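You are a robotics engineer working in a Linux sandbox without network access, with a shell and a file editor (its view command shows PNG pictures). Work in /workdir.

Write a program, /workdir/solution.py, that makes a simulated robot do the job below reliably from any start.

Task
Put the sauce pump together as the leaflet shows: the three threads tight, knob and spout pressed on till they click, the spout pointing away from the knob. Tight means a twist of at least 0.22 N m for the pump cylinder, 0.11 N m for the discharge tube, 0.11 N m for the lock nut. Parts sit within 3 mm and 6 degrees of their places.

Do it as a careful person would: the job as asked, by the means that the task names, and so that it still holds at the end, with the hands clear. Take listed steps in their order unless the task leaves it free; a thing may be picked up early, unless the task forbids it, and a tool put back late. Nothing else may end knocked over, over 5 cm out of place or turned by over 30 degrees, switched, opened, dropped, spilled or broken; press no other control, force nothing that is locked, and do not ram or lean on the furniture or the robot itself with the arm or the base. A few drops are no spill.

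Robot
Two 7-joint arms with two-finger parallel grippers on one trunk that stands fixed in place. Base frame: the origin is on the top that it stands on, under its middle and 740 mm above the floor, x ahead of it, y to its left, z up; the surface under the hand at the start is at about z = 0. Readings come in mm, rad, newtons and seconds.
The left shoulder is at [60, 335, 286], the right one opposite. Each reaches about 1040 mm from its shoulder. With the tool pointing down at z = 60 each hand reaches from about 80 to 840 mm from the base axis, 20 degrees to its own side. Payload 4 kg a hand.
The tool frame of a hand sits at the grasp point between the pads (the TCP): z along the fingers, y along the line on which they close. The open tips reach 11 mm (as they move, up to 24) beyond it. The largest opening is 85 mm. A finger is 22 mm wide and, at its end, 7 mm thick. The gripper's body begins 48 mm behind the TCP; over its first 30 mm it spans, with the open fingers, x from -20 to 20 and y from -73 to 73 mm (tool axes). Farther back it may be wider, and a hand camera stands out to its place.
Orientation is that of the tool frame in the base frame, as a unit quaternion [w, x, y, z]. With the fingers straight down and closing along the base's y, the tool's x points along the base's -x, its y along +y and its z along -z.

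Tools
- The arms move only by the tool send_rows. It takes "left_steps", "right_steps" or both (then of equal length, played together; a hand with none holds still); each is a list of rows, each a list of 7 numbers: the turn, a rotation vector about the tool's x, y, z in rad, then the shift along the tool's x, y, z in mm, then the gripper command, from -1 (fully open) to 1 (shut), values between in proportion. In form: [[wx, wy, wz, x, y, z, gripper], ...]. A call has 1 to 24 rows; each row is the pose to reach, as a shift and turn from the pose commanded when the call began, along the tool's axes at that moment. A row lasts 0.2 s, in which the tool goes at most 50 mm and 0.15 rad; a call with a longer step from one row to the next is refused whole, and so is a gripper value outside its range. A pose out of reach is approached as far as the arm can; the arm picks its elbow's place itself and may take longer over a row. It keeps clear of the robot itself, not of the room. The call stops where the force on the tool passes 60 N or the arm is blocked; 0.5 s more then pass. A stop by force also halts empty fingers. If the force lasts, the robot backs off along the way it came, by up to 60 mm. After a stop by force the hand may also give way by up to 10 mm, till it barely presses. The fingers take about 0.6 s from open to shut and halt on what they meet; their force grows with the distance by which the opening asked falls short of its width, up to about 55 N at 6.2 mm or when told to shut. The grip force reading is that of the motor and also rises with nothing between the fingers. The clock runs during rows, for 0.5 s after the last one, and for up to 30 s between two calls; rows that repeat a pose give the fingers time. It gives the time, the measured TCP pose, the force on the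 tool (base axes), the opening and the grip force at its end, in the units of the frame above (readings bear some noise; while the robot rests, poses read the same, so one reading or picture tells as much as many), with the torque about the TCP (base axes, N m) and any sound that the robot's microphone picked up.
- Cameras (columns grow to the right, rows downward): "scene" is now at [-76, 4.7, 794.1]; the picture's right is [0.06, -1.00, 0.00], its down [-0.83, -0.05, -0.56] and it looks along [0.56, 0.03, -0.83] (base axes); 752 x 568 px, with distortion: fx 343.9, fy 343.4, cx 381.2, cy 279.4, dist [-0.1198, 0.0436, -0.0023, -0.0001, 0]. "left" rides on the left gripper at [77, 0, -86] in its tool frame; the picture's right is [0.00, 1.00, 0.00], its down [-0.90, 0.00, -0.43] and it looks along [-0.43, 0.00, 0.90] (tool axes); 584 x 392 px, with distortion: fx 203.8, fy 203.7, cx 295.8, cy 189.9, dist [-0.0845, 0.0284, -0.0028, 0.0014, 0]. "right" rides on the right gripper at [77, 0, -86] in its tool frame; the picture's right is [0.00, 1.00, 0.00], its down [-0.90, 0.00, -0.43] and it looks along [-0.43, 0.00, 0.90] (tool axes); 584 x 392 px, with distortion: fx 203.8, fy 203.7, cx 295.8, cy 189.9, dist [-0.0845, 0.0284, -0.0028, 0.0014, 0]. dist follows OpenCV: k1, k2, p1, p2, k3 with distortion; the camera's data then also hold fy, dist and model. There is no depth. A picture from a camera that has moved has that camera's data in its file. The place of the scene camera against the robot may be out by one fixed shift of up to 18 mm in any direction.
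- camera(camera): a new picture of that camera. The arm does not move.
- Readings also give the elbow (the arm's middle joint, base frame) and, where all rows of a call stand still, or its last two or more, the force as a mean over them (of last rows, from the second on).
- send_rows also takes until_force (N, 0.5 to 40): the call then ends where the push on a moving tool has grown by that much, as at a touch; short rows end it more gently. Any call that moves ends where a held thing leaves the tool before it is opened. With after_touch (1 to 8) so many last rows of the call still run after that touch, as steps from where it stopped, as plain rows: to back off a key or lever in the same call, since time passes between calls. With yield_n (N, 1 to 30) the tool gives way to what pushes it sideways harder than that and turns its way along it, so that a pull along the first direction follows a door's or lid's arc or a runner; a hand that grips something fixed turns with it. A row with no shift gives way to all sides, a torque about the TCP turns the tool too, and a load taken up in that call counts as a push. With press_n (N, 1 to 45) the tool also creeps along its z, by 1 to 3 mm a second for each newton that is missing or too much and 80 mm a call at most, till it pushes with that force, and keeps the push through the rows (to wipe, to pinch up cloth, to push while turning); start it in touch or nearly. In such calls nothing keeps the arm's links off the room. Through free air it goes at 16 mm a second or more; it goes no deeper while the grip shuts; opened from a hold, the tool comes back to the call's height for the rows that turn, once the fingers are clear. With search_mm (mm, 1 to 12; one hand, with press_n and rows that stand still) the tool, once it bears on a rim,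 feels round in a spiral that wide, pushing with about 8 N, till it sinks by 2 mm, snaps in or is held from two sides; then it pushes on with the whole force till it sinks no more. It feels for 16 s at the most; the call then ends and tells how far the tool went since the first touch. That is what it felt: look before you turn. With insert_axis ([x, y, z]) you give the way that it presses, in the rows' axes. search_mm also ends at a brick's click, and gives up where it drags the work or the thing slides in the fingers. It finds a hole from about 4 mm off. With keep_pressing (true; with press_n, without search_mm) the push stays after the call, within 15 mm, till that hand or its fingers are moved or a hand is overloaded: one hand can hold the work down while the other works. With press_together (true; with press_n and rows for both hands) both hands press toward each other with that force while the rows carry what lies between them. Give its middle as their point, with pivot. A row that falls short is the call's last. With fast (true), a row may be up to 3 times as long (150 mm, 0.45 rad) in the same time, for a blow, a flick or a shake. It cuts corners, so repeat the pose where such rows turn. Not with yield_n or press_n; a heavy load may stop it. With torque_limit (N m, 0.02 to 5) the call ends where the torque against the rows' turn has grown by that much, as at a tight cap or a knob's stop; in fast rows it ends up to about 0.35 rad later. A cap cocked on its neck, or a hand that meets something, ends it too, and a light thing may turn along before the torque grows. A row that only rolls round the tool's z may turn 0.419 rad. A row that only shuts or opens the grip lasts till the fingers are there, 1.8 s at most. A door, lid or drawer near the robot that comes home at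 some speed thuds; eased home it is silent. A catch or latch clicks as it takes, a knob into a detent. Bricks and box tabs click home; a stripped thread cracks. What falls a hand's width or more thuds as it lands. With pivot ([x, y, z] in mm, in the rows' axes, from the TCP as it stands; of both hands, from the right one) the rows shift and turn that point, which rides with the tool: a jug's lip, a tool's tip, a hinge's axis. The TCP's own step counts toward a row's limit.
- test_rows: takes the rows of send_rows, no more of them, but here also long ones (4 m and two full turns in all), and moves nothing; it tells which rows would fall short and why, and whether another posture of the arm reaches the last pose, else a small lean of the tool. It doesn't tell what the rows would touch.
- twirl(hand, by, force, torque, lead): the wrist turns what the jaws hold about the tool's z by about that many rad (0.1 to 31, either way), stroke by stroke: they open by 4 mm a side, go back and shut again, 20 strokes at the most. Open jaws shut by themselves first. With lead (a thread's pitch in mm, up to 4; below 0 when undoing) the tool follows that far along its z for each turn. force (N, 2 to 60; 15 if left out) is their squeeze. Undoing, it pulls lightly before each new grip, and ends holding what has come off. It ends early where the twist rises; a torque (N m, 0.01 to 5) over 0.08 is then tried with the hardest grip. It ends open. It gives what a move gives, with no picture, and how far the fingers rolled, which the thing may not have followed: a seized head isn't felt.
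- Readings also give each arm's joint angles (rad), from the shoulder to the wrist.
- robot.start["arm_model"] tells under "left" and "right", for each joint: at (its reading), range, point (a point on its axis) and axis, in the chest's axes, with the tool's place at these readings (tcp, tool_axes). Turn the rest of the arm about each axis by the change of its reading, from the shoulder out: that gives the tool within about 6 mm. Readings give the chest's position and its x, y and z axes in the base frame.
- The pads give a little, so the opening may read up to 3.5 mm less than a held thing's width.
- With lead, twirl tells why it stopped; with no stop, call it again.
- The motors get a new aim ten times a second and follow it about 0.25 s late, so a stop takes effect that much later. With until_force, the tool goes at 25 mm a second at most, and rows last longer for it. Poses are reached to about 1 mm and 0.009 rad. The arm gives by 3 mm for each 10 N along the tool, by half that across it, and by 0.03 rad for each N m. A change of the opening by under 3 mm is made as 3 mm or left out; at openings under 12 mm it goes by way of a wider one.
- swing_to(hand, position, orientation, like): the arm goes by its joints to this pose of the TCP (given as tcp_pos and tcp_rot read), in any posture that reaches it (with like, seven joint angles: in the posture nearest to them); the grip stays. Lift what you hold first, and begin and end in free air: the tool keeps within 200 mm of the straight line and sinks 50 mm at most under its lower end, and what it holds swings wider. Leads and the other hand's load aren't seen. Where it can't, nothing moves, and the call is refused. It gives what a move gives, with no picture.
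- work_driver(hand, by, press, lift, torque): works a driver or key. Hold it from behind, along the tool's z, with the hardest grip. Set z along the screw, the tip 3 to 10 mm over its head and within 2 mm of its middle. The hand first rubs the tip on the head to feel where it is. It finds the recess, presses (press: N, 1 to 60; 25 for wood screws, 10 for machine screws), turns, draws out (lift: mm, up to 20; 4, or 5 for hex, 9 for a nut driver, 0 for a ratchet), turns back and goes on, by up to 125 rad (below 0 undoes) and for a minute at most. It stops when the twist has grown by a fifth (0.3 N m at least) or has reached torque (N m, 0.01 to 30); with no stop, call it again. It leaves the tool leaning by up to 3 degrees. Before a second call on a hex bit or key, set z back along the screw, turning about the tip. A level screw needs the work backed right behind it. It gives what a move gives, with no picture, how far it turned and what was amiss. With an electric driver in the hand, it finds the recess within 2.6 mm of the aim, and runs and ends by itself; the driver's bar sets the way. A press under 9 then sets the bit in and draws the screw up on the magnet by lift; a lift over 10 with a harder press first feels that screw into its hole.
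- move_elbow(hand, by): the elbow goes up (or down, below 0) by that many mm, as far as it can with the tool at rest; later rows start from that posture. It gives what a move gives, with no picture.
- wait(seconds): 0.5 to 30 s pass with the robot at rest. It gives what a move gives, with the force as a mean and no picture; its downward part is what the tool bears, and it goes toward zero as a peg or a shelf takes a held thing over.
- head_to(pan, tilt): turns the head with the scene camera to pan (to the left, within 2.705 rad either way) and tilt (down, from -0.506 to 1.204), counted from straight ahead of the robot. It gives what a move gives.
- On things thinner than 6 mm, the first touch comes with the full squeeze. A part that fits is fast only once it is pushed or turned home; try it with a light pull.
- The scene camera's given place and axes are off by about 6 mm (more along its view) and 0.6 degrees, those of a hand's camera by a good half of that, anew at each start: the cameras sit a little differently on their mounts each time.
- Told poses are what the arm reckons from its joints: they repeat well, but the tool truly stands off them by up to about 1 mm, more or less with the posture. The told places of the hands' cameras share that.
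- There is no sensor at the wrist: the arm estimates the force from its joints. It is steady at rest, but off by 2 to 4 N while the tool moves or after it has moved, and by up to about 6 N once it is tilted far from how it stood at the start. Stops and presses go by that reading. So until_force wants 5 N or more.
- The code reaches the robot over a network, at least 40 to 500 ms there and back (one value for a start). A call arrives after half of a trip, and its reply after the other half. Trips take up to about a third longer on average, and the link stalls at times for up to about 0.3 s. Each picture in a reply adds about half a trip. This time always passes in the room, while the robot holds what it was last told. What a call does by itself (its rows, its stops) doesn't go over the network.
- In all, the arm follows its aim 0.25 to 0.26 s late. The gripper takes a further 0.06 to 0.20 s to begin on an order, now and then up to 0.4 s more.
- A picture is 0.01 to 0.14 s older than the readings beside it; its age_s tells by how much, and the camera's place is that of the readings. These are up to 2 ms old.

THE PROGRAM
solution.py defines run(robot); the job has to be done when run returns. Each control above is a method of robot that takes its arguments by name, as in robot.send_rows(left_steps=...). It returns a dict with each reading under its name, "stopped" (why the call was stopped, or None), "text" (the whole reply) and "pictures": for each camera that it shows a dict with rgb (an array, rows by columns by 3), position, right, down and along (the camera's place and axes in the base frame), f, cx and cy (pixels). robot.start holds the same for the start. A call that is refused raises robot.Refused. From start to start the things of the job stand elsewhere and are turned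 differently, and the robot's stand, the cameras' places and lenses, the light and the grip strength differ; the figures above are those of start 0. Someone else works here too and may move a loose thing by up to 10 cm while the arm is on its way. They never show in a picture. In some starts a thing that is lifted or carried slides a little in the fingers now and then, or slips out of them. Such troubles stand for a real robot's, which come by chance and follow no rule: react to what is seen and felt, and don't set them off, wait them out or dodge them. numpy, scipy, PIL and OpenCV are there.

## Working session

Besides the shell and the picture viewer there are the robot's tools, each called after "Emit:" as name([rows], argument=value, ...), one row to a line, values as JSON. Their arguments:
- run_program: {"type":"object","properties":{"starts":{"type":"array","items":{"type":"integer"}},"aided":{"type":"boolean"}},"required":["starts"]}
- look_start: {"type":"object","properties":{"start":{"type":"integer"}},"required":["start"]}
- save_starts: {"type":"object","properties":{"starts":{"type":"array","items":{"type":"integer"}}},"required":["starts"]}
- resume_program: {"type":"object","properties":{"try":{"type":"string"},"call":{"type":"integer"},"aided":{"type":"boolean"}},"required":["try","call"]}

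Start 0 reads:
clock: 0.0
left_tcp_pos: [436.2, 144.1, 305.3]
left_tcp_rot: [0.0, 0.0, 1.0, 0.0]
left_wrist_force: [0.0, 0.0, 0.0]
left_torque: [0.0, 0.0, 0.0]
left_grip_width: 85.2
left_gripper_force: 0.0
left_joint angles: [-0.068, 0.367, -0.747, 1.518, 0.251, 1.356, 2.442]
left_elbow: [204.8, 347.0, 679.9]
right_tcp_pos: [503.6, -205.8, 250.9]
right_tcp_rot: [0.0, 0.003, 1.0, 0.0]
right_wrist_force: [0.0, 0.0, 0.0]
right_torque: [0.0, 0.0, 0.0]
right_grip_width: 85.2
right_gripper_force: 0.0
right_joint angles: [-0.291, 0.571, -0.923, 1.504, 0.464, 1.297, 2.454]
right_elbow: [271.2, -402.0, 643.0]
chest position: [-0.1, 0.0, 285.8]
chest axes: [[1.0, 0.0004, 0.0], [-0.0004, 1.0, 0.0], [0.0, 0.0, 1.0]]
head pan, tilt: [0.056, 0.981]
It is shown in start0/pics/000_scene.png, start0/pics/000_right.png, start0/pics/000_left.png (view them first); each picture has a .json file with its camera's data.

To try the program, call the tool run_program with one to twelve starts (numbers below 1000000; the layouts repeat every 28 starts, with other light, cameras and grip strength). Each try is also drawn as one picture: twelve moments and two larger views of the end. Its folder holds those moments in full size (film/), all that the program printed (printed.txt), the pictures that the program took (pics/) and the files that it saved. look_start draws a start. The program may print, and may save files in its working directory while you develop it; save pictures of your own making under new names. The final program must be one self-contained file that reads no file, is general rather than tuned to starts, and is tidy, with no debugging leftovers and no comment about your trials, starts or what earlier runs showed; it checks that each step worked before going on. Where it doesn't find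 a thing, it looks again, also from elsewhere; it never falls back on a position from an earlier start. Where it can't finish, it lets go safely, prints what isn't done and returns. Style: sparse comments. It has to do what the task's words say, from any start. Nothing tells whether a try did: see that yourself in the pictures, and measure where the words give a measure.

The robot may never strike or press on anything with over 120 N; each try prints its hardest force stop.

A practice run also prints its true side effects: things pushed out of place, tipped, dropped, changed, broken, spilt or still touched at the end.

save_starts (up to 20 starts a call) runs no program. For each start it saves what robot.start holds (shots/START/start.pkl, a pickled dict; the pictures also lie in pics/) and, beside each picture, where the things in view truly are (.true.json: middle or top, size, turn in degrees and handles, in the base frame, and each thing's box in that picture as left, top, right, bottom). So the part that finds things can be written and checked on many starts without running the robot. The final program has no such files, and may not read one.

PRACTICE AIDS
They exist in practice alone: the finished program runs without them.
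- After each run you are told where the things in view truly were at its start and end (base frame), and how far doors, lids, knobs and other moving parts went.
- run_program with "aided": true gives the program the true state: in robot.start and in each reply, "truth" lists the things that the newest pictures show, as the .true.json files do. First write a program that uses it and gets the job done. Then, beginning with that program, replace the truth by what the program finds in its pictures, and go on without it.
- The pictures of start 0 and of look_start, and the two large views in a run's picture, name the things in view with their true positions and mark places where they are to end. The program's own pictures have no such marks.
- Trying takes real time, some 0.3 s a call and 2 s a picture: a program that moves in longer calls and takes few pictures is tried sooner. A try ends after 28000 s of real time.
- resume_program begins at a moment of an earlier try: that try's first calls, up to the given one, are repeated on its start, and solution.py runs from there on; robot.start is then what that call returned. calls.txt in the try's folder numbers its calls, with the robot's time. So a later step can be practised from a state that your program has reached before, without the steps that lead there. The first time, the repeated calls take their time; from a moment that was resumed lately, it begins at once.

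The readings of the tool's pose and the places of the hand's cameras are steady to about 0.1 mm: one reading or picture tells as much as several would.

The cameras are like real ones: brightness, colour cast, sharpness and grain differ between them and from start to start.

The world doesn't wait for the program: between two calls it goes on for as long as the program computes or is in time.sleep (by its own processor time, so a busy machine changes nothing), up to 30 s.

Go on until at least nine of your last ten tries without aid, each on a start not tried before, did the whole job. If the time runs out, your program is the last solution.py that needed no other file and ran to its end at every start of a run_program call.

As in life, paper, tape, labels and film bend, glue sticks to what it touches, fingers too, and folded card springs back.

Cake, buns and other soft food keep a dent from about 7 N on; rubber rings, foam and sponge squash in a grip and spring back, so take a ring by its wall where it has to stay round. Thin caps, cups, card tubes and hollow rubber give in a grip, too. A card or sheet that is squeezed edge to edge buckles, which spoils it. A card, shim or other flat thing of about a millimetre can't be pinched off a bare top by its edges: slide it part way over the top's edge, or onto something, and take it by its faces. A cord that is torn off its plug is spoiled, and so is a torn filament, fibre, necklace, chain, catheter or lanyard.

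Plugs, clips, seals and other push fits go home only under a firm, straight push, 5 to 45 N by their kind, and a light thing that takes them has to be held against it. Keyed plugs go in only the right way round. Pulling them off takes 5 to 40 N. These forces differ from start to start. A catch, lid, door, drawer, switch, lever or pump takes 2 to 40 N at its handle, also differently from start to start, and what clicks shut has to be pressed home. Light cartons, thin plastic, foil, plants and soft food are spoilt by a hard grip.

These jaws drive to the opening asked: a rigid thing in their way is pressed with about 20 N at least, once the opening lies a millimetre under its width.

```bash
cd /workdir; ls -laR . | head -100; cat start0/pics/*.json
```

```text
.:
total 16
drwxr-xr-x  4 agent agent 4096 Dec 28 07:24 .
drwxr-xr-x 22 root  root  4096 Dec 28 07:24 ..
drwxr-xr-x  2 agent agent 4096 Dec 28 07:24 pics
drwxr-xr-x  3 agent agent 4096 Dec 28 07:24 start0

./pics:
total 8
drwxr-xr-x 2 agent agent 4096 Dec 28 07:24 .
drwxr-xr-x 4 agent agent 4096 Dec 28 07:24 ..

./start0:
total 12
drwxr-xr-x 3 agent agent 4096 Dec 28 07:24 .
drwxr-xr-x 4 agent agent 4096 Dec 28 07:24 ..
drwxr-xr-x 2 agent agent 4096 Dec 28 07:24 pics

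./start0/pics:
total 1384
drwxr-xr-x 2 agent agent   4096 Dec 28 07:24 .
drwxr-xr-x 3 agent agent   4096 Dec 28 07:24 ..
-rw-r--r-- 1 agent agent    269 Jan  1  1970 000_left.json
-rw-r--r-- 1 agent agent 328920 Jan  1  1970 000_left.png
-rw-r--r-- 1 agent agent    271 Jan  1  1970 000_right.json
-rw-r--r-- 1 agent agent 349302 Jan  1  1970 000_right.png
-rw-r--r-- 1 agent agent    273 Jan  1  1970 000_scene.json
-rw-r--r-- 1 agent agent 711795 Jan  1  1970 000_scene.png
{"position": [359.2, 143.4, 391.6], "right": [-0.0007, 1.0, -0.0], "down": [0.9022, 0.0006, 0.4314], "along": [0.4314, 0.0002, -0.9022], "f": 203.8, "cx": 295.8, "cy": 189.9, "fy": 203.7, "dist": [-0.0845, 0.0284, -0.0028, 0.0014, 0], "model": "radial", "age_s": 0.049}{"position": [426.6, -205.6, 337.0], "right": [0.0068, 1.0, 0.0001], "down": [0.902, -0.0061, 0.4318], "along": [0.4318, -0.0029, -0.902], "f": 203.8, "cx": 295.8, "cy": 189.9, "fy": 203.7, "dist": [-0.0845, 0.0284, -0.0028, 0.0014, 0], "model": "radial", "age_s": 0.022}{"position": [-76.0, 4.7, 794.1], "right": [0.0571, -0.9984, 0.0], "down": [-0.8295, -0.0474, -0.5564], "along": [0.5555, 0.0318, -0.8309], "f": 343.9, "cx": 381.2, "cy": 279.4, "fy": 343.4, "dist": [-0.1198, 0.0436, -0.0023, -0.0001, 0], "model": "radial", "age_s": 0.045}
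```

View /workdir/start0/pics/000_scene.png

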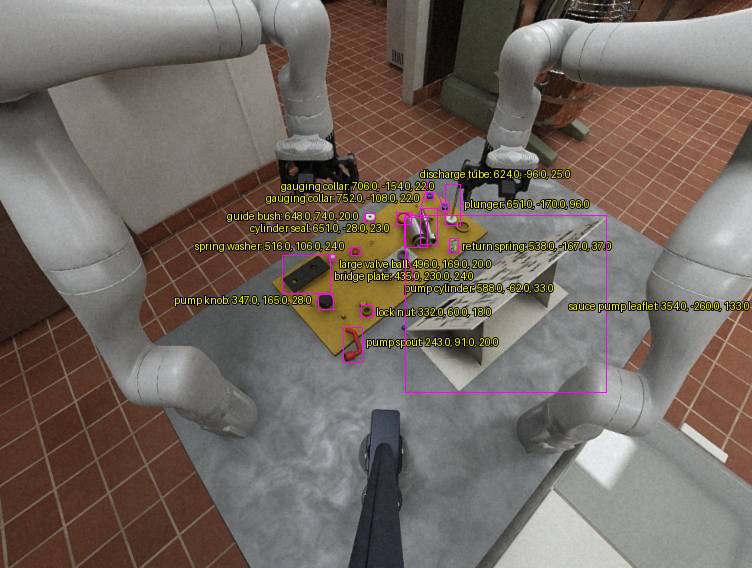

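View /workdir/start0/pics/000_right.png

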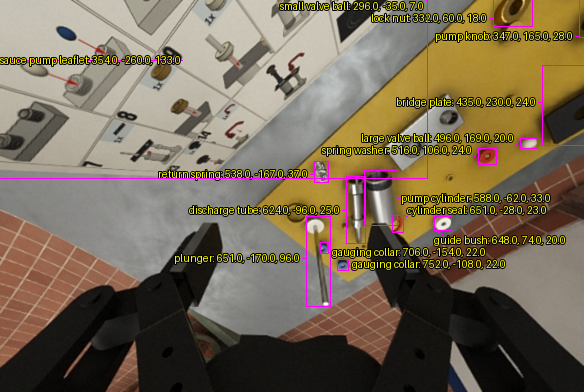

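View /workdir/start0/pics/000_left.png

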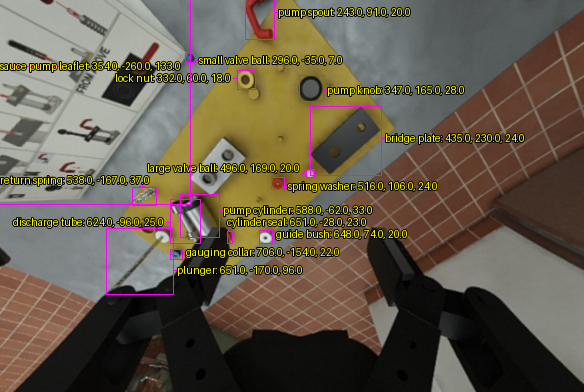

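Emit:
save_starts(starts=[0,1,2,3,4,5,6,7,8,9,10,11,12,13,14,15,16,17,18,19])

```text
shots/0: start.pkl, pics/000_scene.true.json, pics/000_right.true.json, pics/000_left.true.json
shots/1: start.pkl, pics/000_scene.true.json, pics/000_right.true.json, pics/000_left.true.json
shots/2: start.pkl, pics/000_scene.true.json, pics/000_right.true.json, pics/000_left.true.json
shots/3: start.pkl, pics/000_scene.true.json, pics/000_right.true.json, pics/000_left.true.json
shots/4: start.pkl, pics/000_scene.true.json, pics/000_right.true.json, pics/000_left.true.json
shots/5: start.pkl, pics/000_scene.true.json, pics/000_right.true.json, pics/000_left.true.json
start 6: the simulator could not run this start; take another
shots/7: start.pkl, pics/000_scene.true.json, pics/000_right.true.json, pics/000_left.true.json
shots/8: start.pkl, pics/000_scene.true.json, pics/000_right.true.json, pics/000_left.true.json
shots/9: start.pkl, pics/000_scene.true.json, pics/000_right.true.json, pics/000_left.true.json
shots/10: start.pkl, pics/000_scene.true.json, pics/000_right.true.json, pics/000_left.true.json
shots/11: start.pkl, pics/000_scene.true.json, pics/000_right.true.json, pics/000_left.true.json
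shots/12: start.pkl, pics/000_scene.true.json, pics/000_right.true.json, pics/000_left.true.json
shots/13: start.pkl, pics/000_scene.true.json, pics/000_right.true.json, pics/000_left.true.json
shots/14: start.pkl, pics/000_scene.true.json, pics/000_right.true.json, pics/000_left.true.json
shots/15: start.pkl, pics/000_scene.true.json, pics/000_right.true.json, pics/000_left.true.json
shots/16: start.pkl, pics/000_scene.true.json, pics/000_right.true.json, pics/000_left.true.json
shots/17: start.pkl, pics/000_scene.true.json, pics/000_right.true.json, pics/000_left.true.json
shots/18: start.pkl, pics/000_scene.true.json, pics/000_right.true.json, pics/000_left.true.json
shots/19: start.pkl, pics/000_scene.true.json, pics/000_right.true.json, pics/000_left.true.json
```

```bash
cd /workdir; nproc; free -g; python3 -c "import sys, numpy, scipy, cv2, PIL; print(sys.version, numpy.__version__, scipy.__version__, cv2.__version__, PIL.__version__)"; pip list 2>/dev/null | head -50
```

```text
2
               total        used        free      shared  buff/cache   available
Mem:               3           0           3           0           0           3
Swap:              0           0           0
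3.13.15 (main, Aug  5 2026, 12:25:43) [GCC 15.3.0] 2.3.5 1.16.1 4.12.0 12.3.0
```

```bash
cd /workdir; ls -R shots/0 pics; cat shots/0/pics/000_scene.true.json; python3 -c "
import pickle
s=pickle.load(open('shots/0/start.pkl','rb'))
for k,v in s.items():
    if k=='pictures':
        for c,p in v.items(): print(c,{a:(b if a!='rgb' else b.shape) for a,b in p.items()})
    else: print(k,':',v)
"
```

```text
pics:

shots/0:
pics
start.pkl

shots/0/pics:
000_left.json
000_left.png
000_left.true.json
000_right.json
000_right.png
000_right.true.json
000_scene.json
000_scene.png
000_scene.true.json
{"time_s": 0.0, "things": [{"name": "large valve ball", "centre": [496.0, 169.0, 20.0], "size": [16.0, 16.0, 16.0], "yaw": 116.0, "tilt": 0, "foot_top_z": [12.0, 28.0], "box": [329, 254, 335, 260]}, {"name": "small valve ball", "centre": [296.0, -35.0, 7.0], "size": [13.0, 13.0, 13.0], "yaw": -10.0, "tilt": 115, "foot_top_z": [-4.0, 17.0]}, {"name": "cylinder seal", "centre": [651.0, -28.0, 23.0], "size": [45.0, 45.0, 5.0], "yaw": 135.0, "tilt": 0, "foot_top_z": [20.0, 25.0], "box": [396, 212, 411, 224]}, {"name": "plunger", "centre": [651.0, -170.0, 96.0], "size": [32.0, 32.0, 169.0], "yaw": -152.0, "tilt": 0, "foot_top_z": [12.0, 181.0], "box": [445, 184, 460, 225]}, {"name": "bridge plate", "centre": [435.0, 230.0, 24.0], "size": [120.0, 56.0, 5.0], "yaw": 135.0, "tilt": 0, "foot_top_z": [21.0, 26.0], "box": [282, 255, 330, 293]}, {"name": "guide bush", "centre": [648.0, 74.0, 20.0], "size": [28.0, 27.0, 15.0], "yaw": 135.0, "tilt": 0, "foot_top_z": [12.0, 27.0], "box": [365, 213, 375, 222]}, {"name": "gauging collar", "centre": [752.0, -108.0, 22.0], "size": [23.0, 22.0, 10.0], "yaw": 135.0, "tilt": 0, "foot_top_z": [17.0, 27.0], "box": [426, 192, 433, 199]}, {"name": "gauging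 collar", "centre": [706.0, -154.0, 22.0], "size": [23.0, 22.0, 10.0], "yaw": 135.0, "tilt": 0, "foot_top_z": [17.0, 27.0], "box": [441, 203, 449, 210]}, {"name": "return spring", "centre": [538.0, -167.0, 37.0], "size": [18.0, 18.0, 50.0], "yaw": 110.0, "tilt": 0, "foot_top_z": [12.0, 62.0], "box": [449, 238, 458, 253]}, {"name": "spring washer", "centre": [516.0, 106.0, 24.0], "size": [24.0, 23.0, 5.0], "yaw": 135.0, "tilt": 0, "foot_top_z": [21.0, 26.0], "box": [351, 247, 360, 255]}, {"name": "pump cylinder", "centre": [588.0, -62.0, 33.0], "size": [41.0, 41.0, 85.0], "yaw": -71.0, "tilt": 90, "foot_top_z": [4.0, 61.0], "box": [404, 217, 427, 247]}, {"name": "discharge tube", "centre": [624.0, -96.0, 25.0], "size": [30.0, 30.0, 135.0], "yaw": -75.0, "tilt": 92, "foot_top_z": [1.0, 49.0], "box": [420, 208, 437, 244]}, {"name": "lock nut", "centre": [332.0, 60.0, 18.0], "size": [28.0, 27.0, 12.0], "yaw": -134.0, "tilt": 0, "foot_top_z": [12.0, 24.0], "box": [361, 305, 372, 317]}, {"name": "pump knob", "centre": [347.0, 165.0, 28.0], "size": [38.0, 38.0, 31.0], "yaw": -57.0, "tilt": 0, "foot_top_z": [12.0, 43.0], "box": [318, 294, 333, 309]}, {"name": "pump spout", "centre": [243.0, 91.0, 20.0], "size": [78.0, 22.0, 50.0], "yaw": 24.0, "tilt": 107, "foot_top_z": [-12.0, 52.0], "box": [343, 327, 362, 362]}, {"name": "sauce pump leaflet", "centre": [354.0, -260.0, 133.0], "size": [420.0, 193.0, 265.0], "yaw": 131.0, "tilt": 0, "foot_top_z": [0.0, 265.0], "box": [405, 215, 606, 392]}]}stopped : None
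text : clock: 0.0
left_tcp_pos: [436.2, 144.1, 305.3]
left_tcp_rot: [0.0, 0.0, 1.0, 0.0]
left_wrist_force: [0.0, 0.0, 0.0]
left_torque: [0.0, 0.0, 0.0]
left_grip_width: 85.2
left_gripper_force: 0.0
left_joint angles: [-0.068, 0.367, -0.747, 1.518, 0.251, 1.356, 2.442]
left_elbow: [204.8, 347.0, 679.9]
right_tcp_pos: [503.6, -205.8, 250.9]
right_tcp_rot: [0.0, 0.003, 1.0, 0.0]
right_wrist_force: [0.0, 0.0, 0.0]
right_torque: [0.0, 0.0, 0.0]
right_grip_width: 85.2
right_gripper_force: 0.0
right_joint angles: [-0.291, 0.571, -0.923, 1.504, 0.464, 1.297, 2.454]
right_elbow: [271.2, -402.0, 643.0]
chest position: [-0.1, 0.0, 285.8]
chest axes: [[1.0, 0.0004, 0.0], [-0.0004, 1.0, 0.0], [0.0, 0.0, 1.0]]
head pan, tilt: [0.056, 0.981]
clock : 0.0
left_tcp_pos : [436.2, 144.1, 305.3]
left_tcp_rot : [0.0, 0.0, 1.0, 0.0]
left_wrist_force : [0.0, 0.0, 0.0]
left_torque : [0.0, 0.0, 0.0]
left_grip_width : 85.2
left_gripper_force : 0.0
left_joint angles : [-0.068, 0.367, -0.747, 1.518, 0.251, 1.356, 2.442]
left_elbow : [204.8, 347.0, 679.9]
right_tcp_pos : [503.6, -205.8, 250.9]
right_tcp_rot : [0.0, 0.003, 1.0, 0.0]
right_wrist_force : [0.0, 0.0, 0.0]
right_torque : [0.0, 0.0, 0.0]
right_grip_width : 85.2
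right_gripper_force : 0.0
right_joint angles : [-0.291, 0.571, -0.923, 1.504, 0.464, 1.297, 2.454]
right_elbow : [271.2, -402.0, 643.0]
chest position : [-0.1, 0.0, 285.8]
chest axes : [[1.0, 0.0004, 0.0], [-0.0004, 1.0, 0.0], [0.0, 0.0, 1.0]]
head pan, tilt : [0.056, 0.981]
scene {'position': array([-76. ,   4.7, 794.1]), 'right': array([ 0.0571, -0.9984,  0.    ]), 'down': array([-0.8295, -0.0474, -0.5564]), 'along': array([ 0.5555,  0.0318, -0.8309]), 'f': 343.9, 'cx': 381.2, 'cy': 279.4, 'fy': 343.4, 'dist': array([-1.198e-01,  4.360e-02, -2.300e-03, -1.000e-04,  0.000e+00]), 'model': 'radial', 'age_s': 0.045, 'rgb': (568, 752, 3)}
right {'position': array([ 426.6, -205.6,  337. ]), 'right': array([6.8e-03, 1.0e+00, 1.0e-04]), 'down': array([ 0.902 , -0.0061,  0.4318]), 'along': array([ 0.4318, -0.0029, -0.902 ]), 'f': 203.8, 'cx': 295.8, 'cy': 189.9, 'fy': 203.7, 'dist': array([-0.0845,  0.0284, -0.0028,  0.0014,  0.    ]), 'model': 'radial', 'age_s': 0.022, 'rgb': (392, 584, 3)}
left {'position': array([359.2, 143.4, 391.6]), 'right': array([-7.e-04,  1.e+00, -0.e+00]), 'down': array([9.022e-01, 6.000e-04, 4.314e-01]), 'along': array([ 4.314e-01,  2.000e-04, -9.022e-01]), 'f': 203.8, 'cx': 295.8, 'cy': 189.9, 'fy': 203.7, 'dist': array([-0.0845,  0.0284, -0.0028,  0.0014,  0.    ]), 'model': 'radial', 'age_s': 0.049, 'rgb': (392, 584, 3)}
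arm_model : {'left': {'at': [-0.06824, 0.36582, -0.7477, 1.51913, 0.25168, 1.3556, 2.44119], 'range': [[-3.05433, 3.05433], [-2.19911, 2.19911], [-3.05433, 3.05433], [0.03491, 2.53073], [-3.05433, 3.05433], [-2.04204, 2.04204], [-3.05433, 3.05433]], 'point': [[60.0, 330.0, -128.3], [59.6, 335.4, 0.0], [134.3, 346.9, 196.5], [205.6, 347.0, 394.5], [357.6, 210.9, 351.5], [436.6, 144.1, 328.9], [436.5, 144.0, 161.4]], 'axis': [[0.0, 0.0, -1.0], [-0.0682, 0.9977, 0.0], [0.3568, 0.0244, 0.9339], [0.5835, 0.7749, -0.2432], [0.747, -0.6295, -0.2137], [0.6444, 0.7647, 0.0001], [0.0, 0.0002, -1.0]], 'slides': [False, False, False, False, False, False, False], 'tcp': [436.5, 144.0, 19.4], 'tool_axes': [[-1.0, -0.0002, 0.0], [-0.0002, 1.0, 0.0002], [0.0, 0.0002, -1.0]]}, 'right': {'at': [-0.29217, 0.57037, -0.92328, 1.50535, 0.46408, 1.29695, 2.45323], 'range': [[-3.05433, 3.05433], [-2.19911, 2.19911], [-3.05433, 3.05433], [0.03491, 2.53073], [-3.05433, 3.05433], [-2.04204, 2.04204], [-3.05433, 3.05433]], 'point': [[60.0, -330.0, -128.3], [58.5, -335.1, 0.0], [165.4, -374.0, 177.1], [271.2, -401.8, 356.9], [424.2, -270.5, 303.4], [503.3, -206.2, 274.8], [503.3, -206.0, 107.4]], 'axis': [[0.0, 0.0, 1.0], [0.2879, 0.9576, 0.0], [-0.5171, 0.1555, -0.8417], [-0.4692, 0.7709, 0.4307], [-0.7482, -0.6061, 0.2699], [-0.6296, 0.7769, -0.0004], [-0.0006, -0.0001, 1.0]], 'slides': [False, False, False, False, False, False, False], 'tcp': [503.4, -206.0, -34.7], 'tool_axes': [[-1.0, 0.0074, -0.0006], [0.0074, 1.0, 0.0001], [0.0006, 0.0001, -1.0]]}}
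```

Emit:
save_starts(starts=[20,21,22,23,24,25,26,27,34])

```text
shots/20: start.pkl, pics/000_scene.true.json, pics/000_right.true.json, pics/000_left.true.json
shots/21: start.pkl, pics/000_scene.true.json, pics/000_right.true.json, pics/000_left.true.json
shots/22: start.pkl, pics/000_scene.true.json, pics/000_right.true.json, pics/000_left.true.json
shots/23: start.pkl, pics/000_scene.true.json, pics/000_right.true.json, pics/000_left.true.json
shots/24: start.pkl, pics/000_scene.true.json, pics/000_right.true.json, pics/000_left.true.json
shots/25: start.pkl, pics/000_scene.true.json, pics/000_right.true.json, pics/000_left.true.json
shots/26: start.pkl, pics/000_scene.true.json, pics/000_right.true.json, pics/000_left.true.json
shots/27: start.pkl, pics/000_scene.true.json, pics/000_right.true.json, pics/000_left.true.json
shots/34: start.pkl, pics/000_scene.true.json, pics/000_right.true.json, pics/000_left.true.json
```

```bash
cd /workdir; mkdir -p v; cat > up.py <<'E'
import sys, cv2
# up.py in out scale [x0 y0 x1 y1]
im=cv2.imread(sys.argv[1]); s=float(sys.argv[3])
if len(sys.argv)>4:
    x0,y0,x1,y1=map(int,sys.argv[4:8]); im=im[y0:y1,x0:x1]
cv2.imwrite(sys.argv[2],cv2.resize(im,None,fx=s,fy=s,interpolation=cv2.INTER_CUBIC))
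E
python3 up.py shots/0/pics/000_right.png v/a.png 2.5; python3 up.py shots/0/pics/000_left.png v/b.png 2.5
python3 - <<'E'
import cv2,numpy as np,os
ids=[i for i in range(28) if i!=6]+[34]
ims=[cv2.resize(cv2.imread(f'shots/{i}/pics/000_scene.png'),None,fx=.66,fy=.66,interpolation=cv2.INTER_AREA) for i in ids]
for im,i in zip(ims,ids): cv2.putText(im,str(i),(5,25),0,0.9,(0,255,255),2)
for k in range(3):
    s=ims[k*12:(k+1)*12]
    while len(s)%4: s.append(ims[0]*0)
    cv2.imwrite(f'v/m{k}.png',np.vstack([np.hstack(s[j:j+4]) for j in range(0,len(s),4)]))
E
```

```text
(no output)
```

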